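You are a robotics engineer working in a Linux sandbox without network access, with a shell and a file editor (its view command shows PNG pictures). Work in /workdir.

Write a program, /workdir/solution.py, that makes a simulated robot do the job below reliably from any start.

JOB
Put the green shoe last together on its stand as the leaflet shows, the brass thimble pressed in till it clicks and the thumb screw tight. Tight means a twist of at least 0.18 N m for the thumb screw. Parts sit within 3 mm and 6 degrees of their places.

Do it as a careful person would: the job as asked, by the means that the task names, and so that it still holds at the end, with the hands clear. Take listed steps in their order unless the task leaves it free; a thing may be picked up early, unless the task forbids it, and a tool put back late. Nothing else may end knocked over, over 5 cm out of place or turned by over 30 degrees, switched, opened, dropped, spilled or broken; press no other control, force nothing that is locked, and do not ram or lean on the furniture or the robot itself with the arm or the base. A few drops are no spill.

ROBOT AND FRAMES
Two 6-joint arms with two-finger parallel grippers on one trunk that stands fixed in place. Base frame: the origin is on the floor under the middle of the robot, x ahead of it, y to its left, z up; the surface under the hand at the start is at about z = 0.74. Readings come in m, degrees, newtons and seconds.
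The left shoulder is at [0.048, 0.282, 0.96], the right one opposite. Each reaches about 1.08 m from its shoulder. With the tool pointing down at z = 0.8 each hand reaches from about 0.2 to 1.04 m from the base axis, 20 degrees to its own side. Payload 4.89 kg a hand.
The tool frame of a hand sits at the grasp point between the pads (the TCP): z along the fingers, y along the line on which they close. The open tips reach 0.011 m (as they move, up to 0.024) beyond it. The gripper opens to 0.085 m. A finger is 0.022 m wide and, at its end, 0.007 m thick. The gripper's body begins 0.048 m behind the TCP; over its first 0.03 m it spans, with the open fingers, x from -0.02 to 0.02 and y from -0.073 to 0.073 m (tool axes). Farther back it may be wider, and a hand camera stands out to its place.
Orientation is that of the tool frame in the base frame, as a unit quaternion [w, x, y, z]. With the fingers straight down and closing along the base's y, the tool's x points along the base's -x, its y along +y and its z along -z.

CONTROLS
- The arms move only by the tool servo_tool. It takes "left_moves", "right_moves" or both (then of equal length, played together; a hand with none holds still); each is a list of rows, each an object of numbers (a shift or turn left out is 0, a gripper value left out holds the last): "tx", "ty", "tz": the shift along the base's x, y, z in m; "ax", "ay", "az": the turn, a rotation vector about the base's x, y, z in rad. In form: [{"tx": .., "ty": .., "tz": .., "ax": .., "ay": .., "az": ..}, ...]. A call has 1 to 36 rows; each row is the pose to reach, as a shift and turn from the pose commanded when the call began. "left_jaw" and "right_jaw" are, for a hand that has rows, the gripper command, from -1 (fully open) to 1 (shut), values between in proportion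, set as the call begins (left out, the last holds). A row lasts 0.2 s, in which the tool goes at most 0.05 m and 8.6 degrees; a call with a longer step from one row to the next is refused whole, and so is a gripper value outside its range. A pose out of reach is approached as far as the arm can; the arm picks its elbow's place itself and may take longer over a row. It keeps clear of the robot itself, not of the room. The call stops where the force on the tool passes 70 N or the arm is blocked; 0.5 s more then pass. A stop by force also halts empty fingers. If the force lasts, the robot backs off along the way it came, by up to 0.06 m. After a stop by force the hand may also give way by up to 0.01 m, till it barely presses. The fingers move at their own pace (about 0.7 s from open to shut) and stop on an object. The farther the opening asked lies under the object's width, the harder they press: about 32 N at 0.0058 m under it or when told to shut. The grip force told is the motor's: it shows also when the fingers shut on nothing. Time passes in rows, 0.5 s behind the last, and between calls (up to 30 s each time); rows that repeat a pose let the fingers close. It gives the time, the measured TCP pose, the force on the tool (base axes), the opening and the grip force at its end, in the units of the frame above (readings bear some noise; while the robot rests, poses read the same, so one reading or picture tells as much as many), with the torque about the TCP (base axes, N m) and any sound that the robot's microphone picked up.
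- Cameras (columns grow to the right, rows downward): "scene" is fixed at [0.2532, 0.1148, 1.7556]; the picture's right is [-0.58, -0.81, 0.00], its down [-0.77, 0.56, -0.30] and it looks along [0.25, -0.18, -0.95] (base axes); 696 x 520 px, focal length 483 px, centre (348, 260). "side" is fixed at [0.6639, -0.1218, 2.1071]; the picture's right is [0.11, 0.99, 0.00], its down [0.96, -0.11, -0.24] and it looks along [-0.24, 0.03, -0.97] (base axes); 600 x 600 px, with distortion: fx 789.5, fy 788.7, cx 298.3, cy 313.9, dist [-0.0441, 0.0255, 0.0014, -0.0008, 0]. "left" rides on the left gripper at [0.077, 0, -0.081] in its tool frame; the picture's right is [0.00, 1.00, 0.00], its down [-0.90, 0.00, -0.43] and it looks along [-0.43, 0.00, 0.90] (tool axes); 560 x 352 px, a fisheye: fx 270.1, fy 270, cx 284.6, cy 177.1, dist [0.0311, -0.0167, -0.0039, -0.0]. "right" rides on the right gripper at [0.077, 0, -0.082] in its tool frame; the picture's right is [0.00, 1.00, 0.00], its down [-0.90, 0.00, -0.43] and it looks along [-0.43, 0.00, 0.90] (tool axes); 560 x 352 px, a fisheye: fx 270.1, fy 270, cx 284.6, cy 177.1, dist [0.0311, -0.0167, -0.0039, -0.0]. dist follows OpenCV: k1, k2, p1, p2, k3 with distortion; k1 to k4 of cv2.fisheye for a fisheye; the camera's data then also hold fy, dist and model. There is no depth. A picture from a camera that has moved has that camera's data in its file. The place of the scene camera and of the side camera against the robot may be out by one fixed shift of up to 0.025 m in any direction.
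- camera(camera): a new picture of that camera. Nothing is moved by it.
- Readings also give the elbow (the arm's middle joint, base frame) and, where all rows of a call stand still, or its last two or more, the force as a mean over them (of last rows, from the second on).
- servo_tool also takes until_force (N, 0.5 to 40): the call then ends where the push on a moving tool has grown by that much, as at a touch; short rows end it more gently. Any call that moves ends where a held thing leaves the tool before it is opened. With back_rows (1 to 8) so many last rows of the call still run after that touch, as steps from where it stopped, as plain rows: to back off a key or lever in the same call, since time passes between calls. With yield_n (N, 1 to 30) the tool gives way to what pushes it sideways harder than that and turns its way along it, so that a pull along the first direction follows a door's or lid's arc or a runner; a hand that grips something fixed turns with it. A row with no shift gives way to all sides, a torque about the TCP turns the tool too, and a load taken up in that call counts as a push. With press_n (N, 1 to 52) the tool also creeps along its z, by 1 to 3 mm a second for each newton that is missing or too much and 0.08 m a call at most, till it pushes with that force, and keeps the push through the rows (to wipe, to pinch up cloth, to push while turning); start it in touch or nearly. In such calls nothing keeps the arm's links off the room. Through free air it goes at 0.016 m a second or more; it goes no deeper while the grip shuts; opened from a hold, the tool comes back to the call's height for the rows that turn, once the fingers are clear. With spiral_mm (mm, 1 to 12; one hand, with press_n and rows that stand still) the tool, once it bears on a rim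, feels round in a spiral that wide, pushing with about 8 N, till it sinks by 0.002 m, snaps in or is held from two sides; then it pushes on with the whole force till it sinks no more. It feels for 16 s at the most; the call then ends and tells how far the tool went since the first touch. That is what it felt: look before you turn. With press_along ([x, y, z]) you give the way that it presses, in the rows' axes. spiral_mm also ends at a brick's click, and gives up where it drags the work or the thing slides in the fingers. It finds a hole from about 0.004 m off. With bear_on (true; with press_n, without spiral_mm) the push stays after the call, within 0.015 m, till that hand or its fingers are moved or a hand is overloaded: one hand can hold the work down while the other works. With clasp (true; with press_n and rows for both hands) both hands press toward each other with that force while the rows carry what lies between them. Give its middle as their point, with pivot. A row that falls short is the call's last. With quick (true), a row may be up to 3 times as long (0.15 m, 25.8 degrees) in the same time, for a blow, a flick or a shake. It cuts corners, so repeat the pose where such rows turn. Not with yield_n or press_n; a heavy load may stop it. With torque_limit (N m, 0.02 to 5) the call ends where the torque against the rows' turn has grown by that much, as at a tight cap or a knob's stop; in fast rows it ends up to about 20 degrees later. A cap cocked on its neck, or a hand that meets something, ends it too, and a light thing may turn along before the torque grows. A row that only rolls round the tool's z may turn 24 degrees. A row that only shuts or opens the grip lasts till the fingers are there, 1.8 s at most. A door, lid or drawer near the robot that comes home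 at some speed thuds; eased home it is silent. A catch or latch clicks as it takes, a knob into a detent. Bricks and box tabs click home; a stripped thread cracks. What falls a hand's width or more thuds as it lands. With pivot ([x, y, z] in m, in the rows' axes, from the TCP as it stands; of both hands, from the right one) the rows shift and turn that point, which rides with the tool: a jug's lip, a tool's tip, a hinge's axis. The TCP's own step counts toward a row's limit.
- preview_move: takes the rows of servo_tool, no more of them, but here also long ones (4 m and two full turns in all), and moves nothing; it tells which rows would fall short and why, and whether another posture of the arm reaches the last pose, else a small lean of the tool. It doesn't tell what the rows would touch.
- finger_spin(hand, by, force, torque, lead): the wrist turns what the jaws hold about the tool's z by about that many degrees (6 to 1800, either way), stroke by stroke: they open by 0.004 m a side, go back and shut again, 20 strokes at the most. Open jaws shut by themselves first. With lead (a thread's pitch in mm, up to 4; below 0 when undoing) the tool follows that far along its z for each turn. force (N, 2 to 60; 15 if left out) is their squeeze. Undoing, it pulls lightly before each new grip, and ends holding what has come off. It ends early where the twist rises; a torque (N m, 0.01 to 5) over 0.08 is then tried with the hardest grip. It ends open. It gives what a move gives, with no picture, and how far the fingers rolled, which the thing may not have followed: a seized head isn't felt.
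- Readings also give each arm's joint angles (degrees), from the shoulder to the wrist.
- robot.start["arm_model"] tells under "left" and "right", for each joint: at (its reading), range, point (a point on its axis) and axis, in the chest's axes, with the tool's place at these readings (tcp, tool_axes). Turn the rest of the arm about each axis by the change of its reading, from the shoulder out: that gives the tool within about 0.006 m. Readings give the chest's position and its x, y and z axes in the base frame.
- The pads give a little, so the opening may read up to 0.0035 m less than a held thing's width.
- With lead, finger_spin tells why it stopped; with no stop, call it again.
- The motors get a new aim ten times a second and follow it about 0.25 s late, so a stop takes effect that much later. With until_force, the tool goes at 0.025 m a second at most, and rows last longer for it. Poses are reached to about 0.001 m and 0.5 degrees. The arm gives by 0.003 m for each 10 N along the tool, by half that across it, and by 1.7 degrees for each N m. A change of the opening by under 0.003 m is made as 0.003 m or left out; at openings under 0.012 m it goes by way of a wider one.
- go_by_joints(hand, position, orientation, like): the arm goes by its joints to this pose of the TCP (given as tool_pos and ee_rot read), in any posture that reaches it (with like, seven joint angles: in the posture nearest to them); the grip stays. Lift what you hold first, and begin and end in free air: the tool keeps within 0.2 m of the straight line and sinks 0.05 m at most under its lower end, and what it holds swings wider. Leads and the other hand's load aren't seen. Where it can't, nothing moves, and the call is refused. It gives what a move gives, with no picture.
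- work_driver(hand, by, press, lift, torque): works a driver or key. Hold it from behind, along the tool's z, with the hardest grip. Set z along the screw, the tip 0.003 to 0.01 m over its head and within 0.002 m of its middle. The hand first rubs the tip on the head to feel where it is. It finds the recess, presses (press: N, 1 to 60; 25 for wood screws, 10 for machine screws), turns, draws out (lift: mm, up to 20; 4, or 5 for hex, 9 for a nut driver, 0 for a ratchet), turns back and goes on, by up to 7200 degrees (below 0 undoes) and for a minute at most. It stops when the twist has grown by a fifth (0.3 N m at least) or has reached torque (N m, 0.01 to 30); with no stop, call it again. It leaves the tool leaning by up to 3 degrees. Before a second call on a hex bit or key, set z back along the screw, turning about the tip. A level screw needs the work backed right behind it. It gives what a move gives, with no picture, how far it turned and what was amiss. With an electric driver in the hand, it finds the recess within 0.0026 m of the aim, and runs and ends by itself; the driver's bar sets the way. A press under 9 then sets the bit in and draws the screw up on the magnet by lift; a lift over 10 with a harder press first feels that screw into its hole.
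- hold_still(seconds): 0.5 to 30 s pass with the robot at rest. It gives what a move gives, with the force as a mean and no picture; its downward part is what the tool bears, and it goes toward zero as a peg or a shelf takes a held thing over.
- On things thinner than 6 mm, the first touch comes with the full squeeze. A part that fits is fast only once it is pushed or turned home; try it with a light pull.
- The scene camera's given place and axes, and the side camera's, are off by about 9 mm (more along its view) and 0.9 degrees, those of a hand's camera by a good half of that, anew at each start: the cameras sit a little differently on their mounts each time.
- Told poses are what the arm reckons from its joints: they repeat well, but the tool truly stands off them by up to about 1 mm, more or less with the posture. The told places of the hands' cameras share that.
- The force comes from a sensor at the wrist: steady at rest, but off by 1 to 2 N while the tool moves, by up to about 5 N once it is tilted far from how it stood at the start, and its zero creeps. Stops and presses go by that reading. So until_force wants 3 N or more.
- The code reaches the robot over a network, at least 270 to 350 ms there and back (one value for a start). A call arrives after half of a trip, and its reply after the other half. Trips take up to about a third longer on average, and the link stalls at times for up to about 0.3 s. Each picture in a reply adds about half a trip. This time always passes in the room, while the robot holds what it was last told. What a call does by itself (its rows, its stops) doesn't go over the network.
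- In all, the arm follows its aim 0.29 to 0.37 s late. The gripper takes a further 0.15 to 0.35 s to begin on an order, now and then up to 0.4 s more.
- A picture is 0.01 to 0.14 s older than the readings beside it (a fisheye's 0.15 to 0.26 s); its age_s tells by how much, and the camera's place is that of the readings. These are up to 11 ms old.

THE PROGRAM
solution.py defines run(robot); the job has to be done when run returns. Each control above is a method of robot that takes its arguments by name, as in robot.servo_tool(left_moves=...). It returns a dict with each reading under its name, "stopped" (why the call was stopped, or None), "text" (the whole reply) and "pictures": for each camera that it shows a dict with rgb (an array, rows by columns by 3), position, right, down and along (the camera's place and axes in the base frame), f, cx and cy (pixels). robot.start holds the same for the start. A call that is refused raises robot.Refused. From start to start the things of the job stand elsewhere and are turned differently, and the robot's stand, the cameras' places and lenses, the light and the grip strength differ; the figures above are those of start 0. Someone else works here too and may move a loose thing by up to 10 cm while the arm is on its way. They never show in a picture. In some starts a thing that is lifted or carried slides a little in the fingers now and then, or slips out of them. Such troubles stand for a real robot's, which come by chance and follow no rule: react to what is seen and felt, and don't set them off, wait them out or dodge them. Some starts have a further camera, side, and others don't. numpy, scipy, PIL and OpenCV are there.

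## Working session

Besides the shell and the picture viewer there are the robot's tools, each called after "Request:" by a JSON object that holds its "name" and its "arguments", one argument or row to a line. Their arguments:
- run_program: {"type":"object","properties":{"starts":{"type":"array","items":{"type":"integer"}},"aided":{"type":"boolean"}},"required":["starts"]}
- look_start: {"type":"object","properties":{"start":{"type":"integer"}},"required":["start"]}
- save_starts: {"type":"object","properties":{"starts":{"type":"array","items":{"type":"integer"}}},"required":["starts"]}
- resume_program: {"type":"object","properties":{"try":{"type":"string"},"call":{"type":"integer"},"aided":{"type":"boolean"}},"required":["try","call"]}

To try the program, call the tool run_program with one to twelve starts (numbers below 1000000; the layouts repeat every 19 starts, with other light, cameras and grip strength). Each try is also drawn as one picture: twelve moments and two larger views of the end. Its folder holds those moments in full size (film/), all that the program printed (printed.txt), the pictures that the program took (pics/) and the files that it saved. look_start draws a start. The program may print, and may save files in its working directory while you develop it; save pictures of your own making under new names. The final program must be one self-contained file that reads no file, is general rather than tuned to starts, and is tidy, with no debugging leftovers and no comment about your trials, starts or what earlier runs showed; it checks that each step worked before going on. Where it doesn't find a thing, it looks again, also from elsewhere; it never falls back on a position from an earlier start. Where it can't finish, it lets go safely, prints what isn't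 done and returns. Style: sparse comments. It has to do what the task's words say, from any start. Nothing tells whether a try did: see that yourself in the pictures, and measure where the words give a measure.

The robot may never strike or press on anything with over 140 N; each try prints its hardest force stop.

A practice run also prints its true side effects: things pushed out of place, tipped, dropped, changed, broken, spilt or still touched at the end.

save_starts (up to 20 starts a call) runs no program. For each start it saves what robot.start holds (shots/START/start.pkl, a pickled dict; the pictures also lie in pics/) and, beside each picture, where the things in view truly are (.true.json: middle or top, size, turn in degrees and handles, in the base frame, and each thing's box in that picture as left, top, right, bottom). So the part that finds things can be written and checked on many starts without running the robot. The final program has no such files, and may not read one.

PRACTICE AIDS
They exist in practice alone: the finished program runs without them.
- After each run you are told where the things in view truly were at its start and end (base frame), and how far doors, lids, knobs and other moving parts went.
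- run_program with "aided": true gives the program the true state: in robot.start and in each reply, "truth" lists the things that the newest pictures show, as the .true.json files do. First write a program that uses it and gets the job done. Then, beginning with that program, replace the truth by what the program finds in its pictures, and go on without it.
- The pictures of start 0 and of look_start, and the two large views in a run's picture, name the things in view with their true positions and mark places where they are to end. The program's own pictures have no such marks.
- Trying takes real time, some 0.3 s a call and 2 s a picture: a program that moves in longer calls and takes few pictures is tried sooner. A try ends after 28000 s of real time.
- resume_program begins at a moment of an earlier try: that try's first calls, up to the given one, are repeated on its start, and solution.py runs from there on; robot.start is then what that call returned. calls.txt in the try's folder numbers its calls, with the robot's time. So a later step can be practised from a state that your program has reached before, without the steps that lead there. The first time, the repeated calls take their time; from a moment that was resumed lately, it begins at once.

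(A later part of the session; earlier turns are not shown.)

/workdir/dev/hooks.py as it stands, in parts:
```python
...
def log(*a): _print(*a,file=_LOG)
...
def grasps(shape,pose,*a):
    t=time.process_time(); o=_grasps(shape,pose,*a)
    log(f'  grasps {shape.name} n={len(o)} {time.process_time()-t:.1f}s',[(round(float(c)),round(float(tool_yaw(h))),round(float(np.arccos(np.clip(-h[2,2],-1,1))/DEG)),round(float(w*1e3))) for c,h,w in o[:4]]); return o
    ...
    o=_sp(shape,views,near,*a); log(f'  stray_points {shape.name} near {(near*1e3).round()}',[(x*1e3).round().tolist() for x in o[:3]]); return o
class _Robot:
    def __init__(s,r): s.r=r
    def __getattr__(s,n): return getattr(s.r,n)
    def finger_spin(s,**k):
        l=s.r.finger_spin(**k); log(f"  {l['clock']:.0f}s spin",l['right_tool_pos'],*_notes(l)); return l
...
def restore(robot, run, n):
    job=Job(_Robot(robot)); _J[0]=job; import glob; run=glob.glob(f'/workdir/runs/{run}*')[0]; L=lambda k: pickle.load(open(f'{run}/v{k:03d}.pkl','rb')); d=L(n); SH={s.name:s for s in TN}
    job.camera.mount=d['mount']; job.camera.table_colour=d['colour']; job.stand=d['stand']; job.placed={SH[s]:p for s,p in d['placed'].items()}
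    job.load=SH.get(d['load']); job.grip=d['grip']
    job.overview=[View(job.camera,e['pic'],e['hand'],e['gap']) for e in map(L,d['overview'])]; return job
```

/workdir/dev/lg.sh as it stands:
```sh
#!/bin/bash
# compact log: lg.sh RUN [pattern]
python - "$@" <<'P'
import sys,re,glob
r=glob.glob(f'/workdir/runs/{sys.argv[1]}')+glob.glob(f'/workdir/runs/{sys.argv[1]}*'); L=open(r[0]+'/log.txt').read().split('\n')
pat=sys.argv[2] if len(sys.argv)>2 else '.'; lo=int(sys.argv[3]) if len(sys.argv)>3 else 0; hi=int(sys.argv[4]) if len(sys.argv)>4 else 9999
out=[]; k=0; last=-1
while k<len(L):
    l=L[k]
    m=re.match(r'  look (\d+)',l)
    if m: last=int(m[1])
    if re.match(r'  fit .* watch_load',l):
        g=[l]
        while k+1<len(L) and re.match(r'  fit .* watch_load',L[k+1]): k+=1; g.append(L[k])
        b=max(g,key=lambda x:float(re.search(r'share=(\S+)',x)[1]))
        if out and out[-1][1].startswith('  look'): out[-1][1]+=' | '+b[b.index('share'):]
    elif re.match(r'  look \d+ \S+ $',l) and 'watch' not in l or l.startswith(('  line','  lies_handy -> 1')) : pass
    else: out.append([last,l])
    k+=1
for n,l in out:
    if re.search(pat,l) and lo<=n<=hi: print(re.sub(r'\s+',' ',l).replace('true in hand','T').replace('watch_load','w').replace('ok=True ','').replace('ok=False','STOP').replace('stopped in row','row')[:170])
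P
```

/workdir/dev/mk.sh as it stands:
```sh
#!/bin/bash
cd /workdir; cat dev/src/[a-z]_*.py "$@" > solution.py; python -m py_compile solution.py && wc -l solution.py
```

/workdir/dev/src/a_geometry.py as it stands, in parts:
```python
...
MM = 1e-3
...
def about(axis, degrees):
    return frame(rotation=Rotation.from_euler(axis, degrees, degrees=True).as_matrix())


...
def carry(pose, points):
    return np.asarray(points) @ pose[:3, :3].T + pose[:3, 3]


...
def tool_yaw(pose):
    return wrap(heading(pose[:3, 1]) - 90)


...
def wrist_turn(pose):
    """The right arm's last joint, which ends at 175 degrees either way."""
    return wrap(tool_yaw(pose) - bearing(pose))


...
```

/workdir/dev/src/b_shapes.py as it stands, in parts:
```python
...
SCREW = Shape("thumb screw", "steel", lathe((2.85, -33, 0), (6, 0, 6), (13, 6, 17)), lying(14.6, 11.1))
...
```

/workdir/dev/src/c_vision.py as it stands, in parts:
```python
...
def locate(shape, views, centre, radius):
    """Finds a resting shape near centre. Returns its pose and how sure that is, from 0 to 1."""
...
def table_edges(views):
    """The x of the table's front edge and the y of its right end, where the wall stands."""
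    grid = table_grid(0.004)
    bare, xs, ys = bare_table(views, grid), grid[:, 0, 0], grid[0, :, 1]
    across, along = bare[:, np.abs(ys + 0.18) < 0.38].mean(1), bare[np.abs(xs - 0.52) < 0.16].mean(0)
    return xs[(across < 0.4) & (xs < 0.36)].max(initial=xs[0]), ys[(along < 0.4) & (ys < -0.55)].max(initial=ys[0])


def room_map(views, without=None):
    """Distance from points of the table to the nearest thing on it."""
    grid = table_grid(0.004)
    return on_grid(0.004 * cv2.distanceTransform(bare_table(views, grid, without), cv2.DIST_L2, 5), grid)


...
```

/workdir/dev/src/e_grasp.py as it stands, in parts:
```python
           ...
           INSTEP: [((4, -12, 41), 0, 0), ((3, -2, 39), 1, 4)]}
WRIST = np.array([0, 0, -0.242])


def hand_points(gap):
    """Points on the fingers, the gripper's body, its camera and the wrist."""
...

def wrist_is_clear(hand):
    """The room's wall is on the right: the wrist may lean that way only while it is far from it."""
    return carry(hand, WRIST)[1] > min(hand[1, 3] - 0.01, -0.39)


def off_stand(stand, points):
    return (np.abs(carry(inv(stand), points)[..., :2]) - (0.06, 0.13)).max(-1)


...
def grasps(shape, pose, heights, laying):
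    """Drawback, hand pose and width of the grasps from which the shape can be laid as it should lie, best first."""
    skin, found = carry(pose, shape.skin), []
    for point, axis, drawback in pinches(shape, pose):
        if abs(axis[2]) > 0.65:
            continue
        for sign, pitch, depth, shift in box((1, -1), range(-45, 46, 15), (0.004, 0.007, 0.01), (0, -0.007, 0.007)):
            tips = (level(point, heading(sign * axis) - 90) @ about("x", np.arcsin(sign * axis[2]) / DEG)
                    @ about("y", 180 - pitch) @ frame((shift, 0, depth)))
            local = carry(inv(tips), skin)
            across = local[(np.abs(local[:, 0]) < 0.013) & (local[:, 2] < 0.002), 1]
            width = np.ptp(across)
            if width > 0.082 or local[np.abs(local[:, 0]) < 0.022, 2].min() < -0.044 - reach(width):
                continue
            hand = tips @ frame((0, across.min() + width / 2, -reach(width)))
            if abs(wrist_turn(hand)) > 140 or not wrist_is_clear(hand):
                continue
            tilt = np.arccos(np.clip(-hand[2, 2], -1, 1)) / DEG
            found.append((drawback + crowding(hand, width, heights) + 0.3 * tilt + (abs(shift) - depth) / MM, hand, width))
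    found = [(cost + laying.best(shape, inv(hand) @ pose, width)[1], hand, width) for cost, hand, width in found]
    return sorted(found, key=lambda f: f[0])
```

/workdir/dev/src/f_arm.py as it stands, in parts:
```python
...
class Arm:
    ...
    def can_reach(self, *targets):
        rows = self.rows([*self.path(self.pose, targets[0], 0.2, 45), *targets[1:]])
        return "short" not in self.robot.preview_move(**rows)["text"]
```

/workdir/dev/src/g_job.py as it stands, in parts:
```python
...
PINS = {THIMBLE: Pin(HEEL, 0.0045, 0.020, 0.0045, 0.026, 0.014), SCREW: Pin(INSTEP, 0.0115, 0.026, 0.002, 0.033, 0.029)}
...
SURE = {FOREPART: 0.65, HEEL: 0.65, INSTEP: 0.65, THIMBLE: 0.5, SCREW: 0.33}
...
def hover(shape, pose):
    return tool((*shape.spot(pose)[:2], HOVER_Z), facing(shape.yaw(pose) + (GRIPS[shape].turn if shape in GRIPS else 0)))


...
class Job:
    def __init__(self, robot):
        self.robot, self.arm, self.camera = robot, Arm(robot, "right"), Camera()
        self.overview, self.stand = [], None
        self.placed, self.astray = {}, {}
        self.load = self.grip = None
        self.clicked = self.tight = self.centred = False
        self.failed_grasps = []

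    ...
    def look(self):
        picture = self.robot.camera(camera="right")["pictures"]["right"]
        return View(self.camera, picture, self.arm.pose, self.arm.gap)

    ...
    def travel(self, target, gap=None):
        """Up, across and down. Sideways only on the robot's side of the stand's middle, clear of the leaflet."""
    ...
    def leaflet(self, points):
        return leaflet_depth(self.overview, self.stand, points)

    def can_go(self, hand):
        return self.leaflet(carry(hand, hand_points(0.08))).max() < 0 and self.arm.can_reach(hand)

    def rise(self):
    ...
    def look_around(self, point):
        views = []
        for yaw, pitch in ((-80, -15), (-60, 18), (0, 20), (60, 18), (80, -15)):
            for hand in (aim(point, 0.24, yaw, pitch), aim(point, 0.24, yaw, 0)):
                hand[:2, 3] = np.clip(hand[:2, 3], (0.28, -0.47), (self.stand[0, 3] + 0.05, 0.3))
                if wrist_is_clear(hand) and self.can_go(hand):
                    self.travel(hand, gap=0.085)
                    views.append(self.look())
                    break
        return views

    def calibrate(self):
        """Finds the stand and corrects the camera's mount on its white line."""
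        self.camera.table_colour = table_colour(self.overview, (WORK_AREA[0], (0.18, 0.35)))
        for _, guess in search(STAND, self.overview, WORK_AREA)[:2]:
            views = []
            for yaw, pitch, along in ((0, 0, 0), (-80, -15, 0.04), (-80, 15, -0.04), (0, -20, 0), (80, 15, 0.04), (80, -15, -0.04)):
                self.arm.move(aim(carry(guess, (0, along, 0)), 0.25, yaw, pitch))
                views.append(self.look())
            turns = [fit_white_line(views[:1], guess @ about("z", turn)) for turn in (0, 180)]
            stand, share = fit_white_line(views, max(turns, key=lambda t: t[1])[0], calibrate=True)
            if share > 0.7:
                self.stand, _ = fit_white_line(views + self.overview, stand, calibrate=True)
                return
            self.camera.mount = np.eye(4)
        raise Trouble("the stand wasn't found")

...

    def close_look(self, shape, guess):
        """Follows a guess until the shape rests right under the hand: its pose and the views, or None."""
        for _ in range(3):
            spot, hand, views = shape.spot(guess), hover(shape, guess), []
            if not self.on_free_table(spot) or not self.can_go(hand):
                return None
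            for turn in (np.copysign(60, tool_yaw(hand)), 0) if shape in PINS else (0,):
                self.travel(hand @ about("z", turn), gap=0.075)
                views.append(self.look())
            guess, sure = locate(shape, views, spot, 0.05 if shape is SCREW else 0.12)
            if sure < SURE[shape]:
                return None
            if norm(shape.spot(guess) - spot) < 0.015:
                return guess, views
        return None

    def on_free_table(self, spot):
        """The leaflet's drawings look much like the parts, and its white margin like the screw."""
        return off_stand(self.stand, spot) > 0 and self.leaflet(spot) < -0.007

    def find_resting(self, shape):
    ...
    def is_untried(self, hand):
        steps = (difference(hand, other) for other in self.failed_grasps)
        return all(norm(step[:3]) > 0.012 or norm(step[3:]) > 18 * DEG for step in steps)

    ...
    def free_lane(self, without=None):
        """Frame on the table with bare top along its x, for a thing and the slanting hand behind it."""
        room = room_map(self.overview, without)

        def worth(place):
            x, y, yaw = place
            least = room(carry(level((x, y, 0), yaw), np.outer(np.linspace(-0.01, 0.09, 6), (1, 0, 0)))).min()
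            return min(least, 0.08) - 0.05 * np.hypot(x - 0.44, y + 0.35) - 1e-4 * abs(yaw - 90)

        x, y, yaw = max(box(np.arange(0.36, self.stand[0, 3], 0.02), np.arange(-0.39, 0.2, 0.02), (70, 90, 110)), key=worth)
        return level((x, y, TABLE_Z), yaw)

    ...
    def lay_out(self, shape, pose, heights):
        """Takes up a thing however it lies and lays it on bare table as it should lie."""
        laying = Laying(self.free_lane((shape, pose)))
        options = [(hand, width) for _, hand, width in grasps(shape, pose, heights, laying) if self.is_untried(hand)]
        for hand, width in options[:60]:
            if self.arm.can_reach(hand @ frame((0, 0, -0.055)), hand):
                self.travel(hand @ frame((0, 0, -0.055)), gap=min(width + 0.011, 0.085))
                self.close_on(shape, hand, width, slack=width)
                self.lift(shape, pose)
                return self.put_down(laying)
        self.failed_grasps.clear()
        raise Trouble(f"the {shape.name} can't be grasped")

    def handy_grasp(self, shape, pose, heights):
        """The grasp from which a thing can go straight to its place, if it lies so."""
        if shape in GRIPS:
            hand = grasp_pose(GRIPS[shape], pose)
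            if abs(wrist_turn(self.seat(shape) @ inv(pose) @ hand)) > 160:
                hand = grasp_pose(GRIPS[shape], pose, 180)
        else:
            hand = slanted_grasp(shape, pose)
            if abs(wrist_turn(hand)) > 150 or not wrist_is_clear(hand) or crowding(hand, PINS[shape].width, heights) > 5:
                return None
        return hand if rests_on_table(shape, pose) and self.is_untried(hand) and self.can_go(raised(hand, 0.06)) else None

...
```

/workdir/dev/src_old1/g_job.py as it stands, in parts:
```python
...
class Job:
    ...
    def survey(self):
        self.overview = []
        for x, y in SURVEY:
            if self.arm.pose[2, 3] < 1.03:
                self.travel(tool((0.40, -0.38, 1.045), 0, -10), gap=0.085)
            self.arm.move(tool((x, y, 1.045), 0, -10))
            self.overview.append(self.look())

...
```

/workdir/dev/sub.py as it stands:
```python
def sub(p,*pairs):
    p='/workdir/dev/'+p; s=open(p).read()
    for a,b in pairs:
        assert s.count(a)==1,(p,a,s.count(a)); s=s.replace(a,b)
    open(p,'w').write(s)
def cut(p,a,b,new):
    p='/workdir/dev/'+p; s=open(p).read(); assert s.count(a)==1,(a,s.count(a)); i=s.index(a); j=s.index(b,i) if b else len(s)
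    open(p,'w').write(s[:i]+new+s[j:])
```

```bash
cd /workdir/dev; cp -r src src_old3; python - <<'P'
from sub import *
cut('src/c_vision.py','    across, along = bare','\n\ndef room_map','''    shares = bare[:, np.abs(ys + 0.18) < 0.38].mean(1), bare[np.abs(xs - 0.52) < 0.16].mean(0)
    return [at[np.argmax(np.gradient(share) * (at < limit))] for share, at, limit in zip(shares, (xs, ys), (0.35, -0.5))]
''')
cut('src/e_grasp.py','def wrist_is_clear','def off_stand','')
sub('src/e_grasp.py',
 ("WRIST = np.array([0, 0, -0.242])\n","WRIST, WRIST_ROOM = np.array([0, 0, -0.242]), 0.175\n"),
 ("abs(wrist_turn(hand)) > 140 or not wrist_is_clear(hand):","abs(wrist_turn(hand)) > 140:"))
sub('src/g_job.py',
 ("self.overview, self.stand = [], None\n","self.overview = []\n        self.stand = self.front = self.wall = None\n"),
 ("""    def can_go(self, hand):
        return self.leaflet(carry(hand, hand_points(0.08))).max() < 0 and self.arm.can_reach(hand)
""","""    def wall_room(self, hand):
        return carry(hand, WRIST)[1] - WRIST_ROOM - self.wall

    def can_go(self, hand):
        return self.wall_room(hand) >= 0 and self.leaflet(carry(hand, hand_points(0.08))).max() < 0 and self.arm.can_reach(hand)
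"""),
 ("""                hand[:2, 3] = np.clip(hand[:2, 3], (0.28, -0.47), (self.stand[0, 3] + 0.05, 0.3))
                if wrist_is_clear(hand) and self.can_go(hand):
""","""                rightmost = hand[1, 3] - self.wall_room(hand) + MM
                hand[:2, 3] = np.clip(hand[:2, 3], (0.28, rightmost), (self.stand[0, 3] + 0.05, 0.3))
                if self.can_go(hand):
"""),
 ("""(0.18, 0.35)))
""","""(0.18, 0.35)))
        self.front, self.wall = table_edges(self.overview)
"""),
 ("""        return off_stand(self.stand, spot) > 0 and self.leaflet(spot) < -0.007
""","""        return min(off_stand(self.stand, spot) + 0.007, -self.leaflet(spot), spot[0] - self.front, spot[1] - self.wall) > 0.007
"""),
 ("np.arange(0.36, self.stand[0, 3], 0.02), np.arange(-0.39, 0.2, 0.02), (70, 90, 110)), key=worth)",
  "np.arange(max(self.front + 0.08, 0.34), self.stand[0, 3], 0.02), np.arange(max(self.wall + 0.24, -0.44), 0.2, 0.02), (70, 90, 110)), key=worth)"),
 ("grasps(shape, pose, heights, laying) if self.is_untried(hand)]","grasps(shape, pose, heights, laying)\n                   if self.wall_room(hand) > 0 and self.is_untried(hand)]"),
 ("> 150 or not wrist_is_clear(hand) or crowding","> 150 or crowding"),
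)
cut('src/g_job.py','    def close_look','    def on_free_table','''    def look_closely(self, shape, guess):
        """Views from right above the thing, or from around it where the hand can't get there."""
        hand, views = hover(shape, guess), []
        if not self.can_go(hand):
            return self.look_around(shape.spot(guess))
        for turn in (np.copysign(60, tool_yaw(hand)), 0) if shape in PINS else (0,):
            self.travel(hand @ about("z", turn), gap=0.075)
            views.append(self.look())
        return views

    def close_look(self, shape, guess):
        """Follows a guess until the shape is seen from close by: its pose and the views, or None."""
        for _ in range(3):
            spot = shape.spot(guess)
            views = self.on_free_table(spot) and self.look_closely(shape, guess)
            if not views:
                return None
            guess, sure = locate(shape, views, spot, 0.05 if shape is SCREW else 0.12)
            if sure < SURE[shape]:
                return None
            if norm(shape.spot(guess) - spot) < 0.015:
                return guess, views
        return None

''')
P
python - <<'P'
import re
p='/workdir/dev/hooks.py'; s=open(p).read()
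s=s.replace("for e in map(L,d['overview'])]; return job","for e in map(L,d['overview'])]; job.front,job.wall=table_edges(job.overview); return job")
s=s.replace("class _Robot:","_te=table_edges\ndef table_edges(v):\n    o=_te(v); log('  edges',np.round(o,3)); return o\nclass _Robot:")
open(p,'w').write(s)
P
./mk.sh dev/hooks.py
```

```text
1505 solution.py
```

Request:
{"name": "run_program", "arguments": {
  "starts": [57,58,59,60,61,62,63,64,65,66]
}}

```text
start 57: the program ran to its end; ended at 694 s after 233 calls; force stops 0; side effects: none; picture: runs/024_start57/film.png
truly, at the start (base frame, m): last stand middle [0.543, -0.075, 0.757], turned 170.0 degrees; last forepart middle [0.394, -0.321, 0.762], turned 54.0 degrees; last heel middle [0.381, 0.085, 0.77], turned 62.0 degrees; instep block middle [0.343, 0.189, 0.753], turned -136.0 degrees; last thimble middle [0.33, -0.127, 0.749], turned -171.0 degrees; thumb screw middle [0.482, 0.125, 0.749], turned -180.0 degrees; side panel middle [0.507, 0.286, 0.757], turned -90.0 degrees; toe cap middle [0.582, 0.33, 0.757], turned -90.0 degrees; overlay board middle [0.495, 0.33, 0.748], turned -90.0 degrees; side panel middle [0.507, 0.374, 0.757], turned 90.0 degrees; eyestay middle [0.45, 0.33, 0.757], turned 0.0 degrees; leaflet middle [0.763, -0.047, 0.873], turned -93.0 degrees; eyestay middle [0.4, 0.33, 0.757], turned 0.0 degrees; parts block middle [0.38, -0.04, 0.761], turned -90.0 degrees
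truly, at the end (base frame, m): last stand middle [0.543, -0.075, 0.757], turned 170.0 degrees; last forepart middle [0.539, -0.115, 0.78], turned 170.0 degrees; last heel middle [0.555, -0.011, 0.788], turned 170.0 degrees; instep block middle [0.543, -0.074, 0.804], turned 170.0 degrees; last thimble middle [0.556, -0.008, 0.81], turned 87.0 degrees; thumb screw middle [0.543, -0.067, 0.809], turned 147.0 degrees; clamp button middle [0.33, 0.51, 0.746], turned -90.0 degrees; stitching pallet middle [0.49, 0.57, 0.752], turned -90.0 degrees; parts block middle [0.38, -0.04, 0.761], turned -90.0 degrees; side panel middle [0.507, 0.374, 0.757], turned 90.0 degrees; eyestay middle [0.4, 0.33, 0.757], turned 0.0 degrees; eyestay middle [0.45, 0.33, 0.757], turned 0.0 degrees; overlay board middle [0.495, 0.33, 0.748], turned -90.0 degrees; toe cap middle [0.582, 0.33, 0.757], turned -90.0 degrees; mesh vamp middle [0.49, 0.82, 0.759], turned -90.0 degrees; side panel middle [0.507, 0.286, 0.757], turned -90.0 degrees
The last is put together.

start 58: the program ran to its end; ended at 751 s after 246 calls; force stops 0; side effects: none; picture: runs/024_start58/film.png
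truly, at the start (base frame, m): last stand middle [0.475, -0.09, 0.757], turned -180.0 degrees; last forepart middle [0.386, -0.363, 0.762], turned 38.0 degrees; last heel middle [0.291, 0.109, 0.77], turned 10.0 degrees; instep block middle [0.5, 0.122, 0.753], turned -55.0 degrees; last thimble middle [0.383, 0.07, 0.749], turned -151.0 degrees; thumb screw middle [0.26, -0.055, 0.749], turned 148.0 degrees; toe cap middle [0.532, 0.28, 0.757], turned -90.0 degrees; leaflet middle [0.663, -0.12, 0.873], turned -91.0 degrees; side panel middle [0.457, 0.236, 0.757], turned -90.0 degrees; side panel middle [0.457, 0.324, 0.757], turned 90.0 degrees; overlay board middle [0.445, 0.28, 0.748], turned -90.0 degrees; eyestay middle [0.4, 0.28, 0.757], turned 0.0 degrees; eyestay middle [0.35, 0.28, 0.757], turned 0.0 degrees; leaflet middle [0.734, 0.52, 0.873], turned -90.0 degrees; stitching pallet middle [0.44, 0.52, 0.752], turned -90.0 degrees
truly, at the end (base frame, m): last stand middle [0.475, -0.09, 0.757], turned 180.0 degrees; last forepart middle [0.477, -0.13, 0.78], turned 179.0 degrees; last heel middle [0.475, -0.025, 0.788], turned -180.0 degrees; instep block middle [0.475, -0.088, 0.804], turned 179.0 degrees; last thimble middle [0.475, -0.022, 0.81], turned 85.0 degrees; thumb screw middle [0.473, -0.082, 0.809], turned 157.0 degrees; stitching pallet middle [0.44, 0.52, 0.752], turned -90.0 degrees; parts block middle [0.33, -0.09, 0.761], turned -90.0 degrees; clamp button middle [0.28, 0.46, 0.746], turned -90.0 degrees; leaflet middle [0.663, -0.12, 0.873], turned -91.0 degrees; mesh vamp middle [0.44, 0.77, 0.759], turned -90.0 degrees; side panel middle [0.457, 0.324, 0.757], turned 90.0 degrees; vamp rest middle [0.435, 0.77, 0.748], turned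 -90.0 degrees; leaflet middle [0.734, 0.52, 0.873], turned -90.0 degrees; eyestay middle [0.4, 0.28, 0.757], turned 0.0 degrees; eyestay middle [0.35, 0.28, 0.757], turned 0.0 degrees
The last is put together.

start 59: the program ran to its end; ended at 702 s after 247 calls; force stops 0; side effects: none; picture: runs/024_start59/film.png
truly, at the start (base frame, m): last stand middle [0.469, -0.046, 0.757], turned -177.0 degrees; last forepart middle [0.403, -0.276, 0.762], turned -101.0 degrees; last heel middle [0.31, 0.095, 0.77], turned -112.0 degrees; instep block middle [0.486, 0.153, 0.753], turned -18.0 degrees; last thimble middle [0.239, -0.019, 0.749], turned 157.0 degrees; thumb screw middle [0.294, -0.182, 0.749], turned -98.0 degrees; leaflet middle [0.734, -0.04, 0.873], turned -90.0 degrees; toe cap middle [0.532, 0.33, 0.757], turned -90.0 degrees; leaflet middle [0.734, 0.57, 0.873], turned -90.0 degrees; side panel middle [0.457, 0.286, 0.757], turned -90.0 degrees; side panel middle [0.457, 0.374, 0.757], turned 90.0 degrees; overlay board middle [0.445, 0.33, 0.748], turned -90.0 degrees; eyestay middle [0.4, 0.33, 0.757], turned 0.0 degrees; eyestay middle [0.35, 0.33, 0.757], turned 0.0 degrees
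truly, at the end (base frame, m): last stand middle [0.469, -0.046, 0.757], turned -177.0 degrees; last forepart middle [0.473, -0.087, 0.78], turned -177.0 degrees; last heel middle [0.465, 0.017, 0.788], turned -177.0 degrees; instep block middle [0.468, -0.045, 0.804], turned -177.0 degrees; last thimble middle [0.466, 0.02, 0.81], turned 98.0 degrees; thumb screw middle [0.466, -0.039, 0.809], turned 125.0 degrees; stitching pallet middle [0.44, 0.57, 0.752], turned -90.0 degrees; side panel middle [0.457, 0.374, 0.757], turned 90.0 degrees; parts block middle [0.33, -0.04, 0.761], turned -90.0 degrees; eyestay middle [0.4, 0.33, 0.757], turned 0.0 degrees; eyestay middle [0.35, 0.33, 0.757], turned 0.0 degrees; overlay board middle [0.445, 0.33, 0.748], turned -90.0 degrees; toe cap middle [0.532, 0.33, 0.757], turned -90.0 degrees; leaflet middle [0.734, 0.57, 0.873], turned -90.0 degrees; side panel middle [0.457, 0.286, 0.757], turned -90.0 degrees; mesh vamp middle [0.44, 0.82, 0.759], turned -90.0 degrees
Trouble: something is in the way to the forepart
The last is put together.

start 60: the program ran to its end; ended at 932 s after 338 calls; force stops 0; side effects: none; picture: runs/024_start60/film.png
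truly, at the start (base frame, m): last stand middle [0.565, -0.12, 0.757], turned -179.0 degrees; last forepart middle [0.633, -0.389, 0.762], turned 65.0 degrees; last heel middle [0.436, -0.007, 0.77], turned -32.0 degrees; instep block middle [0.666, 0.087, 0.753], turned -115.0 degrees; last thimble middle [0.475, -0.084, 0.749], turned -17.0 degrees; thumb screw middle [0.677, 0.006, 0.749], turned -18.0 degrees; side panel middle [0.557, 0.186, 0.757], turned -90.0 degrees; eyestay middle [0.5, 0.23, 0.757], turned 0.0 degrees; toe cap middle [0.632, 0.23, 0.757], turned -90.0 degrees; overlay board middle [0.545, 0.23, 0.748], turned -90.0 degrees; eyestay middle [0.45, 0.23, 0.757], turned 0.0 degrees; side panel middle [0.557, 0.274, 0.757], turned 90.0 degrees; parts block middle [0.43, -0.14, 0.761], turned -90.0 degrees; clamp button middle [0.38, 0.41, 0.746], turned -90.0 degrees; leaflet middle [0.834, -0.14, 0.873], turned -90.0 degrees; stitching pallet middle [0.54, 0.47, 0.752], turned -90.0 degrees
truly, at the end (base frame, m): last stand middle [0.565, -0.12, 0.757], turned -179.0 degrees; last forepart middle [0.568, -0.16, 0.78], turned -179.0 degrees; last heel middle [0.564, -0.055, 0.788], turned -179.0 degrees; instep block middle [0.563, -0.118, 0.804], turned -178.0 degrees; last thimble middle [0.564, -0.052, 0.81], turned -4.0 degrees; thumb screw middle [0.562, -0.113, 0.809], turned 6.0 degrees; parts block middle [0.43, -0.14, 0.761], turned -90.0 degrees; clamp button middle [0.38, 0.41, 0.746], turned -90.0 degrees; stitching pallet middle [0.54, 0.47, 0.752], turned -90.0 degrees; mesh vamp middle [0.54, 0.72, 0.759], turned -90.0 degrees; vamp rest middle [0.535, 0.72, 0.748], turned -90.0 degrees; side panel middle [0.557, 0.274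, 0.757], turned 90.0 degrees; eyestay middle [0.45, 0.23, 0.757], turned 0.0 degrees
Trouble: the hand was stopped: stopped in row 20 (right hand): the held thing left the tool; the commanded pose is now the measured one
Trouble: the hand was stopped: stopped in row 18 (right hand): the held thing left the tool; the commanded pose is now the measured one
The last is put together.

start 61: the program ran to its end; ended at 911 s after 320 calls; force stops 0; side effects: none; picture: runs/024_start61/film.png
truly, at the start (base frame, m): last stand middle [0.501, -0.04, 0.757], turned 179.0 degrees; last forepart middle [0.467, -0.363, 0.762], turned 99.0 degrees; last heel middle [0.382, 0.1, 0.77], turned -13.0 degrees; instep block middle [0.598, 0.178, 0.753], turned 163.0 degrees; last thimble middle [0.629, 0.022, 0.749], turned -22.0 degrees; thumb screw middle [0.294, 0.115, 0.749], turned -146.0 degrees; toe cap middle [0.582, 0.33, 0.757], turned -90.0 degrees; side panel middle [0.507, 0.286, 0.757], turned -90.0 degrees; overlay board middle [0.495, 0.33, 0.748], turned -90.0 degrees; side panel middle [0.507, 0.374, 0.757], turned 90.0 degrees; eyestay middle [0.45, 0.33, 0.757], turned 0.0 degrees; leaflet middle [0.784, -0.04, 0.873], turned -90.0 degrees; eyestay middle [0.4, 0.33, 0.757], turned 0.0 degrees; parts block middle [0.38, -0.04, 0.761], turned -90.0 degrees; leaflet middle [0.784, 0.57, 0.873], turned -90.0 degrees
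truly, at the end (base frame, m): last stand middle [0.501, -0.04, 0.757], turned 179.0 degrees; last forepart middle [0.502, -0.081, 0.78], turned 179.0 degrees; last heel middle [0.503, 0.024, 0.788], turned 179.0 degrees; instep block middle [0.5, -0.039, 0.804], turned 179.0 degrees; last thimble middle [0.503, 0.027, 0.81], turned 91.0 degrees; thumb screw middle [0.499, -0.033, 0.809], turned 61.0 degrees; clamp button middle [0.33, 0.51, 0.746], turned -90.0 degrees; stitching pallet middle [0.49, 0.57, 0.752], turned -90.0 degrees; parts block middle [0.38, -0.04, 0.761], turned -90.0 degrees; side panel middle [0.507, 0.374, 0.757], turned 90.0 degrees; eyestay middle [0.4, 0.33, 0.757], turned 0.0 degrees; eyestay middle [0.45, 0.33, 0.757], turned 0.0 degrees; overlay board middle [0.495, 0.33, 0.748], turned -90.0 degrees; toe cap middle [0.582, 0.33, 0.757], turned -90.0 degrees; mesh vamp middle [0.49, 0.82, 0.759], turned -90.0 degrees; side panel middle [0.507, 0.286, 0.757], turned -90.0 degrees
Trouble: the hand was stopped: stopped in row 19 (right hand): the held thing left the tool; the commanded pose is now the measured one
Trouble: the hand was stopped: stopped in row 13 (right hand): the held thing left the tool; the commanded pose is now the measured one
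The last is put together.

start 62: the program ran to its end; ended at 1290 s after 649 calls; force stops 0; side effects: last thimble is still touched; picture: runs/024_start62/film.png
truly, at the start (base frame, m): last stand middle [0.563, -0.067, 0.757], turned -166.0 degrees; last forepart middle [0.508, -0.307, 0.762], turned 33.0 degrees; last heel middle [0.37, 0.127, 0.77], turned -147.0 degrees; instep block middle [0.366, -0.143, 0.753], turned 171.0 degrees; last thimble middle [0.476, 0.113, 0.749], turned -112.0 degrees; thumb screw middle [0.32, 0.014, 0.749], turned -167.0 degrees; side panel middle [0.507, 0.286, 0.757], turned -90.0 degrees; leaflet middle [0.774, -0.042, 0.873], turned -89.0 degrees; parts block middle [0.38, -0.04, 0.761], turned -90.0 degrees; toe cap middle [0.582, 0.33, 0.757], turned -90.0 degrees; eyestay middle [0.45, 0.33, 0.757], turned 0.0 degrees; overlay board middle [0.495, 0.33, 0.748], turned -90.0 degrees; side panel middle [0.507, 0.374, 0.757], turned 90.0 degrees; eyestay middle [0.4, 0.33, 0.757], turned 0.0 degrees
truly, at the end (base frame, m): last stand middle [0.563, -0.067, 0.757], turned -166.0 degrees; last forepart middle [0.577, -0.108, 0.78], turned -168.0 degrees; last heel middle [0.555, -0.005, 0.788], turned -169.0 degrees; instep block middle [0.565, -0.068, 0.804], turned -168.0 degrees; last thimble middle [0.102, -0.072, 0.149], turned -59.0 degrees; thumb screw middle [0.32, 0.014, 0.749], turned -167.0 degrees; clamp button middle [0.33, 0.51, 0.746], turned -90.0 degrees; stitching pallet middle [0.49, 0.57, 0.752], turned -90.0 degrees; parts block middle [0.38, -0.04, 0.761], turned -90.0 degrees; side panel middle [0.507, 0.374, 0.757], turned 90.0 degrees; eyestay middle [0.4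, 0.33, 0.757], turned 0.0 degrees; eyestay middle [0.45, 0.33, 0.757], turned 0.0 degrees; overlay board middle [0.495, 0.33, 0.748], turned -90.0 degrees; toe cap middle [0.582, 0.33, 0.757], turned -90.0 degrees; mesh vamp middle [0.49, 0.82, 0.759], turned -90.0 degrees; side panel middle [0.507, 0.286, 0.757], turned -90.0 degrees
Trouble: the hand was stopped: stopped in row 6 (right hand): the held thing left the tool; the commanded pose is now the measured one
Trouble: the hand was stopped: stopped in row 4 (right hand): the held thing left the tool; the commanded pose is now the measured one
Trouble: the hand was stopped: stopped in row 7 (right hand): the held thing left the tool; the commanded pose is now the measured one
Trouble: the hand can't reach its aim
Trouble: the hand can't reach its aim
Trouble: the hand can't reach its aim
Trouble: the hand was stopped: stopped in row 14 (right hand): the held thing left the tool; the commanded pose is now the measured one
Trouble: the thimble wasn't found
Trouble: the thimble wasn't found
Trouble: the thimble wasn't found
Trouble: the thimble wasn't found
Trouble: the thimble wasn't found
Trouble: the thimble wasn't found
Trouble: the thimble wasn't found
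Trouble: the thimble wasn't found
Trouble: the thimble wasn't found
Not done: thimble pressed in, thumb screw tight, last centred on the stand

start 63: the program ran to its end; ended at 2053 s after 841 calls; force stops 0; side effects: none; picture: runs/024_start63/film.png
truly, at the start (base frame, m): last stand middle [0.542, -0.031, 0.757], turned 15.0 degrees; last forepart middle [0.42, -0.299, 0.762], turned -89.0 degrees; last heel middle [0.393, 0.17, 0.77], turned -104.0 degrees; instep block middle [0.694, 0.193, 0.753], turned 26.0 degrees; last thimble middle [0.394, -0.165, 0.749], turned 178.0 degrees; thumb screw middle [0.391, -0.198, 0.749], turned 101.0 degrees; toe cap middle [0.582, 0.33, 0.757], turned -90.0 degrees; side panel middle [0.507, 0.374, 0.757], turned 90.0 degrees; side panel middle [0.507, 0.286, 0.757], turned -90.0 degrees; leaflet middle [0.784, 0.57, 0.873], turned -90.0 degrees; overlay board middle [0.495, 0.33, 0.748], turned -90.0 degrees; leaflet middle [0.76, -0.145, 0.873], turned -94.0 degrees; eyestay middle [0.45, 0.33, 0.757], turned 0.0 degrees; eyestay middle [0.4, 0.33, 0.757], turned 0.0 degrees; parts block middle [0.371, -0.072, 0.761], turned -53.0 degrees; stitching pallet middle [0.49, 0.57, 0.752], turned -90.0 degrees
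truly, at the end (base frame, m): last stand middle [0.542, -0.031, 0.757], turned 15.0 degrees; last forepart middle [0.53, 0.006, 0.78], turned 15.0 degrees; last heel middle [0.558, -0.094, 0.788], turned 16.0 degrees; instep block middle [0.544, -0.033, 0.804], turned 14.0 degrees; last thimble middle [0.559, -0.097, 0.81], turned 0.0 degrees; thumb screw middle [0.546, -0.039, 0.809], turned 158.0 degrees; clamp button middle [0.33, 0.51, 0.746], turned -90.0 degrees; stitching pallet middle [0.49, 0.57, 0.752], turned -90.0 degrees; parts block middle [0.371, -0.072, 0.761], turned -53.0 degrees; side panel middle [0.507, 0.374, 0.757], turned 90.0 degrees; eyestay middle [0.4, 0.33, 0.757], turned 0.0 degrees; eyestay middle [0.45, 0.33, 0.757], turned 0.0 degrees; overlay board middle [0.495, 0.33, 0.748], turned -90.0 degrees; toe cap middle [0.582, 0.33, 0.757], turned -90.0 degrees; mesh vamp middle [0.49, 0.82, 0.759], turned -90.0 degrees; side panel middle [0.507, 0.286, 0.757], turned -90.0 degrees
Trouble: the hand was stopped: stopped in row 8 (right hand): the held thing left the tool; the commanded pose is now the measured one
Trouble: the hand was stopped: stopped in row 8 (right hand): the held thing left the tool; the commanded pose is now the measured one
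Trouble: the hand was stopped: stopped in row 10 (right hand): the held thing left the tool; the commanded pose is now the measured one
Trouble: the fingers missed the thumb screw
Trouble: the hand was stopped: stopped in row 22 (right hand): the held thing left the tool; the commanded pose is now the measured one
Trouble: the fingers missed the thumb screw
Trouble: something is in the way to the thumb screw
Trouble: something is in the way to the thumb screw
Trouble: something is in the way to the thumb screw
Trouble: something is in the way to the thumb screw
The last is put together.

start 64: the program ran to its end; ended at 1628 s after 815 calls; force stops 0; side effects: none; picture: runs/024_start64/film.png
truly, at the start (base frame, m): last stand middle [0.505, -0.006, 0.757], turned -170.0 degrees; last forepart middle [0.472, -0.299, 0.762], turned 131.0 degrees; last heel middle [0.299, 0.167, 0.77], turned 152.0 degrees; instep block middle [0.515, 0.191, 0.753], turned 73.0 degrees; last thimble middle [0.328, 0.017, 0.749], turned 2.0 degrees; thumb screw middle [0.274, -0.196, 0.749], turned 166.0 degrees; leaflet middle [0.713, -0.015, 0.873], turned -86.0 degrees; toe cap middle [0.532, 0.33, 0.757], turned -90.0 degrees; side panel middle [0.457, 0.286, 0.757], turned -90.0 degrees; side panel middle [0.457, 0.374, 0.757], turned 90.0 degrees; overlay board middle [0.445, 0.33, 0.748], turned -90.0 degrees; eyestay middle [0.4, 0.33, 0.757], turned 0.0 degrees; eyestay middle [0.35, 0.33, 0.757], turned 0.0 degrees; leaflet middle [0.734, 0.57, 0.873], turned -90.0 degrees; stitching pallet middle [0.44, 0.57, 0.752], turned -90.0 degrees; clamp button middle [0.28, 0.51, 0.746], turned -90.0 degrees
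truly, at the end (base frame, m): last stand middle [0.505, -0.006, 0.757], turned -170.0 degrees; last forepart middle [0.513, -0.043, 0.78], turned -173.0 degrees; last heel middle [0.498, 0.06, 0.788], turned -173.0 degrees; instep block middle [0.505, -0.003, 0.804], turned -173.0 degrees; last thimble middle [0.498, 0.063, 0.81], turned 82.0 degrees; thumb screw middle [0.324, -0.224, 0.765], turned 0.0 degrees; stitching pallet middle [0.44, 0.57, 0.752], turned -90.0 degrees; clamp button middle [0.28, 0.51, 0.746], turned -90.0 degrees; side panel middle [0.457, 0.374, 0.757], turned 90.0 degrees; parts block middle [0.3, -0.03, 0.761], turned -73.0 degrees; eyestay middle [0.4, 0.33, 0.757], turned 0.0 degrees; eyestay middle [0.35, 0.33, 0.757], turned 0.0 degrees; overlay board middle [0.445, 0.33, 0.748], turned -90.0 degrees; toe cap middle [0.532, 0.33, 0.757], turned -90.0 degrees; leaflet middle [0.734, 0.57, 0.873], turned -90.0 degrees; side panel middle [0.457, 0.286, 0.757], turned -90.0 degrees
Trouble: the hand was stopped: stopped in row 4 (right hand): the held thing left the tool; the commanded pose is now the measured one
Trouble: the hand can't reach its aim
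Trouble: something is in the way to the thumb screw
Trouble: the hand can't reach its aim
Trouble: something is in the way to the thumb screw
Trouble: the hand can't reach its aim
Trouble: something is in the way to the thumb screw
Trouble: the hand can't reach its aim
Trouble: the hand can't reach its aim
Trouble: the hand can't reach its aim
Trouble: something is in the way to the thumb screw
Trouble: the hand can't reach its aim
Trouble: something is in the way to the thumb screw
Trouble: the hand can't reach its aim
Trouble: something is in the way to the thumb screw
Trouble: the hand can't reach its aim
Not done: thumb screw tight, last centred on the stand

start 65: the program ran to its end; ended at 731 s after 250 calls; force stops 0; side effects: none; picture: runs/024_start65/film.png
truly, at the start (base frame, m): last stand middle [0.542, -0.053, 0.757], turned 179.0 degrees; last forepart middle [0.457, -0.374, 0.762], turned -93.0 degrees; last heel middle [0.415, 0.102, 0.77], turned 157.0 degrees; instep block middle [0.542, 0.17, 0.753], turned 116.0 degrees; last thimble middle [0.513, -0.243, 0.749], turned -14.0 degrees; thumb screw middle [0.436, -0.021, 0.749], turned -43.0 degrees; leaflet middle [0.753, -0.128, 0.873], turned -94.0 degrees; side panel middle [0.507, 0.286, 0.757], turned -90.0 degrees; toe cap middle [0.582, 0.33, 0.757], turned -90.0 degrees; eyestay middle [0.45, 0.33, 0.757], turned 0.0 degrees; overlay board middle [0.495, 0.33, 0.748], turned -90.0 degrees; side panel middle [0.507, 0.374, 0.757], turned 90.0 degrees; eyestay middle [0.4, 0.33, 0.757], turned 0.0 degrees; parts block middle [0.38, -0.04, 0.761], turned -90.0 degrees
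truly, at the end (base frame, m): last stand middle [0.542, -0.053, 0.757], turned 179.0 degrees; last forepart middle [0.544, -0.094, 0.78], turned 179.0 degrees; last heel middle [0.544, 0.012, 0.788], turned 179.0 degrees; instep block middle [0.542, -0.052, 0.804], turned 179.0 degrees; last thimble middle [0.545, 0.015, 0.81], turned 90.0 degrees; thumb screw middle [0.54, -0.046, 0.809], turned 131.0 degrees; clamp button middle [0.33, 0.51, 0.746], turned -90.0 degrees; stitching pallet middle [0.49, 0.57, 0.752], turned -90.0 degrees; parts block middle [0.38, -0.04, 0.761], turned -90.0 degrees; side panel middle [0.507, 0.374, 0.757], turned 90.0 degrees; eyestay middle [0.4, 0.33, 0.757], turned 0.0 degrees; eyestay middle [0.45, 0.33, 0.757], turned 0.0 degrees; overlay board middle [0.495, 0.33, 0.748], turned -90.0 degrees; toe cap middle [0.582, 0.33, 0.757], turned -90.0 degrees; mesh vamp middle [0.49, 0.82, 0.759], turned -90.0 degrees; side panel middle [0.507, 0.286, 0.757], turned -90.0 degrees
The last is put together.

start 66: the program ran to its end; ended at 638 s after 219 calls; force stops 0; side effects: none; picture: runs/024_start66/film.png
truly, at the start (base frame, m): last stand middle [0.566, -0.156, 0.757], turned 173.0 degrees; last forepart middle [0.442, -0.432, 0.762], turned 133.0 degrees; last heel middle [0.371, 0.068, 0.77], turned -58.0 degrees; instep block middle [0.528, 0.072, 0.753], turned -174.0 degrees; last thimble middle [0.411, -0.048, 0.749], turned -143.0 degrees; thumb screw middle [0.305, -0.026, 0.749], turned 178.0 degrees; toe cap middle [0.582, 0.23, 0.757], turned -90.0 degrees; side panel middle [0.507, 0.186, 0.757], turned -90.0 degrees; side panel middle [0.507, 0.274, 0.757], turned 90.0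 degrees; overlay board middle [0.495, 0.23, 0.748], turned -90.0 degrees; eyestay middle [0.45, 0.23, 0.757], turned 0.0 degrees; eyestay middle [0.4, 0.23, 0.757], turned 0.0 degrees; leaflet middle [0.778, -0.111, 0.873], turned -88.0 degrees; parts block middle [0.38, -0.14, 0.761], turned -90.0 degrees; leaflet middle [0.784, 0.47, 0.873], turned -90.0 degrees; stitching pallet middle [0.49, 0.47, 0.752], turned -90.0 degrees
truly, at the end (base frame, m): last stand middle [0.566, -0.156, 0.757], turned 173.0 degrees; last forepart middle [0.563, -0.195, 0.78], turned 173.0 degrees; last heel middle [0.573, -0.091, 0.788], turned 173.0 degrees; instep block middle [0.565, -0.154, 0.804], turned 173.0 degrees; last thimble middle [0.574, -0.088, 0.81], turned 92.0 degrees; thumb screw middle [0.564, -0.147, 0.809], turned 156.0 degrees; parts block middle [0.38, -0.14, 0.761], turned -90.0 degrees; stitching pallet middle [0.49, 0.47, 0.752], turned -90.0 degrees; clamp button middle [0.33, 0.41, 0.746], turned -90.0 degrees; mesh vamp middle [0.49, 0.72, 0.759], turned -90.0 degrees; vamp rest middle [0.485, 0.72, 0.748], turned -90.0 degrees; side panel middle [0.507, 0.274, 0.757], turned 90.0 degrees; eyestay middle [0.4, 0.23, 0.757], turned 0.0 degrees; eyestay middle [0.45, 0.23, 0.757], turned 0.0 degrees
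The last is put together.
```

```bash
cd /workdir/dev; grep -l leant ../runs/024*/log.txt; grep -h edges ../runs/024*/log.txt | tr '\n' ' '; echo; ./lg.sh 024_start62 . 0 200 | grep -v "^ fit\|look .* w<" | sed -n '1,75p' | cut -c1-165
```

```text
  edges [ 0.28 -0.59]   edges [ 0.23 -0.65]   edges [ 0.22 -0.6 ]   edges [ 0.32 -0.68]   edges [ 0.27 -0.59]   edges [ 0.27 -0.59]   edges [ 0.28 -0.59]   edges [ 0.22 -0.6 ]   edges [ 0.28 -0.59]   edges [ 0.27 -0.7 ] 
 locate forepart sure=0.92 at [ 508.6 -307.6 740. ] yaw 33.3 moved 2
 71s close_on<take_part [] off=[0.1 0. 0.2] z=0.7593 F=[0.2, -0.1, 0.2] gap=0.0791 
 94s lower_home<g [6] STOP off=[ 0.2 -0.8 6.5] z=0.7851 F=[0.0, 0.1, -1.6] gap=0.0772 
 112s lower_home<g [10] spiral off=[ 2.6 -1.5 -2.1] z=0.7830 F=[1.1, -2.8, 0.3] gap=0.0772 the right tool went since the first touch: [0.0016, -0.0013, -0.0001] 
 lower_home -> 1.0
 search heel [(0.76, [366.0, 132.0]), (0.71, [492.0, -291.0]), (0.51, [363.0, -153.0]), (0.31, [690.0, 84.0])]
 locate heel sure=0.94 at [367.3 131.9 740. ] yaw -146.7 moved 1
 149s close_on<take_part [] off=[-0.1 0. 0.3] z=0.7895 F=[0.2, -0.3, 0.2] gap=0.0788 
 167s lower_home<g [6] STOP off=[-0.1 0.4 35.9] z=0.8399 F=[0.0, 0.0, -1.2] gap=0.0788 
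 173s lower_home<g [10] spiral STOP off=[ 0. 0.7 -32.5] z=0.8074 F=[-0.1, 0.3, -0.1] gap=0.0788 the right tool went since the first touch: [0.0, 0.0001, -0.0321] row
 lower_home -> 1.0
 search instep block [(0.89, [365.0, -142.0]), (0.72, [371.0, 130.0]), (0.58, [485.0, -278.0]), (0.56, [539.0, -348.0])]
 locate instep block sure=0.93 at [ 365.8 -143.1 740. ] yaw 171.5 moved 1
 212s close_on<take_part [] off=[ 0. -0.2 0. ] z=0.7628 F=[-0.4, -0.2, 0.1] gap=0.0464 
 214s lift<take_part [] STOP off=[-0.1 -0.4 0.7] z=0.7785 F=[0.5, 0.2, -0.9] gap=0.0343 row 6 (right hand): the held thing left the tool; the commanded pose is now t
>>> Trouble: the hand was stopped: row 6 (right hand): the held thing left the tool; the commanded pose is now the measured one
 stray_points instep block near [ 364. -136. 778.] [[364.0, -144.0, 750.0]]
 stray_points instep block near [ 364. -144. 750.] [[364.0, -144.0, 750.0]]
 locate_stray instep block sure=0.92 middle [ 365.9 -144.6 754.6] z-axis [0.01 0. 1. ] y-axis [-0.11 -0.99 0. ] low 0.7410
 locate instep block sure=0.83 at [ 365.9 -143.4 740. ] yaw 173.4 moved 1
 303s close_on<take_part [] off=[ 0.1 -0.1 0.1] z=0.7645 F=[0.1, 0.0, 0.4] gap=0.0451 
 309s travel<fit_part [] STOP off=[-196.8 -74.2 3.1] z=0.8615 F=[0.1, 0.3, -0.1] gap=0.0321 row 4 (right hand): the held thing left the tool; the commanded pose is n
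>>> Trouble: the hand was stopped: row 4 (right hand): the held thing left the tool; the commanded pose is now the measured one
 stray_points instep block near [ 364. -136. 862.] [[360.0, -180.0, 750.0]]
 stray_points instep block near [ 360. -180. 750.] [[360.0, -180.0, 750.0]]
 locate_stray instep block sure=0.94 middle [ 358.3 -190.4 754.2] z-axis [0.02 0. 1. ] y-axis [-0.6 -0.8 0.01] low 0.7404
 locate instep block sure=0.93 at [ 358.5 -189.5 740. ] yaw 143.2 moved 1
 397s close_on<take_part [] off=[0. 0.1 0.1] z=0.7627 F=[0.2, 0.1, 0.6] gap=0.0464 
 417s lower_home<g [6] STOP off=[0.3 0.3 3.3] z=0.8136 F=[0.1, 0.5, 0.9] gap=0.0464 
 lower_home -> 1.0
 search thimble [(0.7, [477.0, 112.0])]
 locate thimble sure=0.79 at [477.1 112.5 740. ] yaw 158.1 moved 1
 crowding 0.0 yaw 158
 487s close_on<take_pin [] off=[-0.1 0. 0.1] z=0.7670 F=[-1.0, -0.3, 0.8] gap=0.0208 
 491s travel<set_pin [] STOP off=[-80.1 119.8 9.6] z=0.8843 F=[-0.7, -0.2, 1.0] gap=0.0 row 7 (right hand): the held thing left the tool; the commanded pose is now t
>>> Trouble: the hand was stopped: row 7 (right hand): the held thing left the tool; the commanded pose is now the measured one
 stray_points thimble near [459. 117. 884.] [[335.0, 129.0, 750.0], [331.0, 61.0, 822.0]]
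 550s travel<look_around [] off=[ 0.5 -0.9 15.6] z=0.8856 F=[0.9, 0.8, 1.2] gap=0.0853 right hand out of reach, approached as far as the arm can: row 10 (row 10: the
 551s travel<look_around [] off=[ 0.5 -1. 15.7] z=0.8857 F=[0.7, 0.9, 1.1] gap=0.0853 right hand out of reach, approached as far as the arm can: row 1 (row 1: the ar
>>> Trouble: the hand can't reach its aim
 stray_points thimble near [459. 117. 884.] [[335.0, 129.0, 750.0]]
 603s travel<look_around [] off=[ 0.5 -0.4 14.5] z=0.8845 F=[0.8, 0.8, 1.1] gap=0.0853 right hand out of reach, approached as far as the arm can: row 10 (row 10: the
 604s travel<look_around [] off=[ 0.5 -0.4 14.6] z=0.8846 F=[0.9, 1.0, 1.3] gap=0.0853 right hand out of reach, approached as far as the arm can: row 1 (row 1: the a
>>> Trouble: the hand can't reach its aim
 stray_points thimble near [459. 117. 884.] [[335.0, 129.0, 750.0], [327.0, 45.0, 838.0]]
 657s travel<look_around [] off=[ 0.2 -1.2 15.2] z=0.8852 F=[0.7, 0.8, 1.1] gap=0.0853 right hand out of reach, approached as far as the arm can: row 10 (row 10: the
 658s travel<look_around [] off=[ 0.3 -1.2 15.4] z=0.8854 F=[0.7, 0.7, 1.2] gap=0.0853 right hand out of reach, approached as far as the arm can: row 1 (row 1: the a
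>>> Trouble: the hand can't reach its aim
 stray_points thimble near [459. 117. 884.] [[335.0, 125.0, 750.0]]
 stray_points thimble near [335. 125. 750.] [[335.0, 129.0, 750.0]]
 locate_stray thimble sure=0.92 middle [335.6 129.5 758.5] z-axis [ 0.01 -0. -1. ] y-axis [ 0.86 -0.51 0.01] low 0.7409
 crowding 132.2 yaw -5
 grasps thimble n=713 0.3s [(59, 175, 45, 20), (59, -5, 45, 20), (60, 175, 45, 20), (62, 175, 45, 13)]
 743s close_on<lay_out [] off=[0. 0. 0.] z=0.7750 F=[3.3, 0.4, 1.0] gap=0.014 
 754s travel<put_down [] STOP off=[-17.3 85.1 70.6] z=0.8761 F=[0.5, 0.7, 0.1] gap=0.0 heard: thud, thud row 14 (right hand): the held thing left the tool; the comma
>>> Trouble: the hand was stopped: row 14 (right hand): the held thing left the tool; the commanded pose is now the measured one
 stray_points thimble near [ 431. -271. 876.] []
 search thimble []
>>> Trouble: the thimble wasn't found
 stray_points thimble near [ 431. -271. 876.] [[259.0, -275.0, 806.0]]
 stray_points thimble near [ 259. -275. 806.] []
 search thimble []
>>> Trouble: the thimble wasn't found
 stray_points thimble near [ 431. -271. 876.] [[227.0, -191.0, 774.0]]
 stray_points thimble near [ 227. -191. 774.] [[203.0, -219.0, 758.0]]
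 locate_stray thimble sure=0.00 middle [554.3 -2.4 810.6] z-axis [0. 0. 1.] y-axis [0. 1. 0.] low 0.7931
 search thimble []
>>> Trouble: the thimble wasn't found
 stray_points thimble near [ 431. -271. 876.] []
 search thimble []
>>> Trouble: the thimble wasn't found
 stray_points thimble near [ 431. -271. 876.] [[227.0, -191.0, 774.0]]
 stray_points thimble near [ 227. -191. 774.] []
 search thimble []
>>> Trouble: the thimble wasn't found
```

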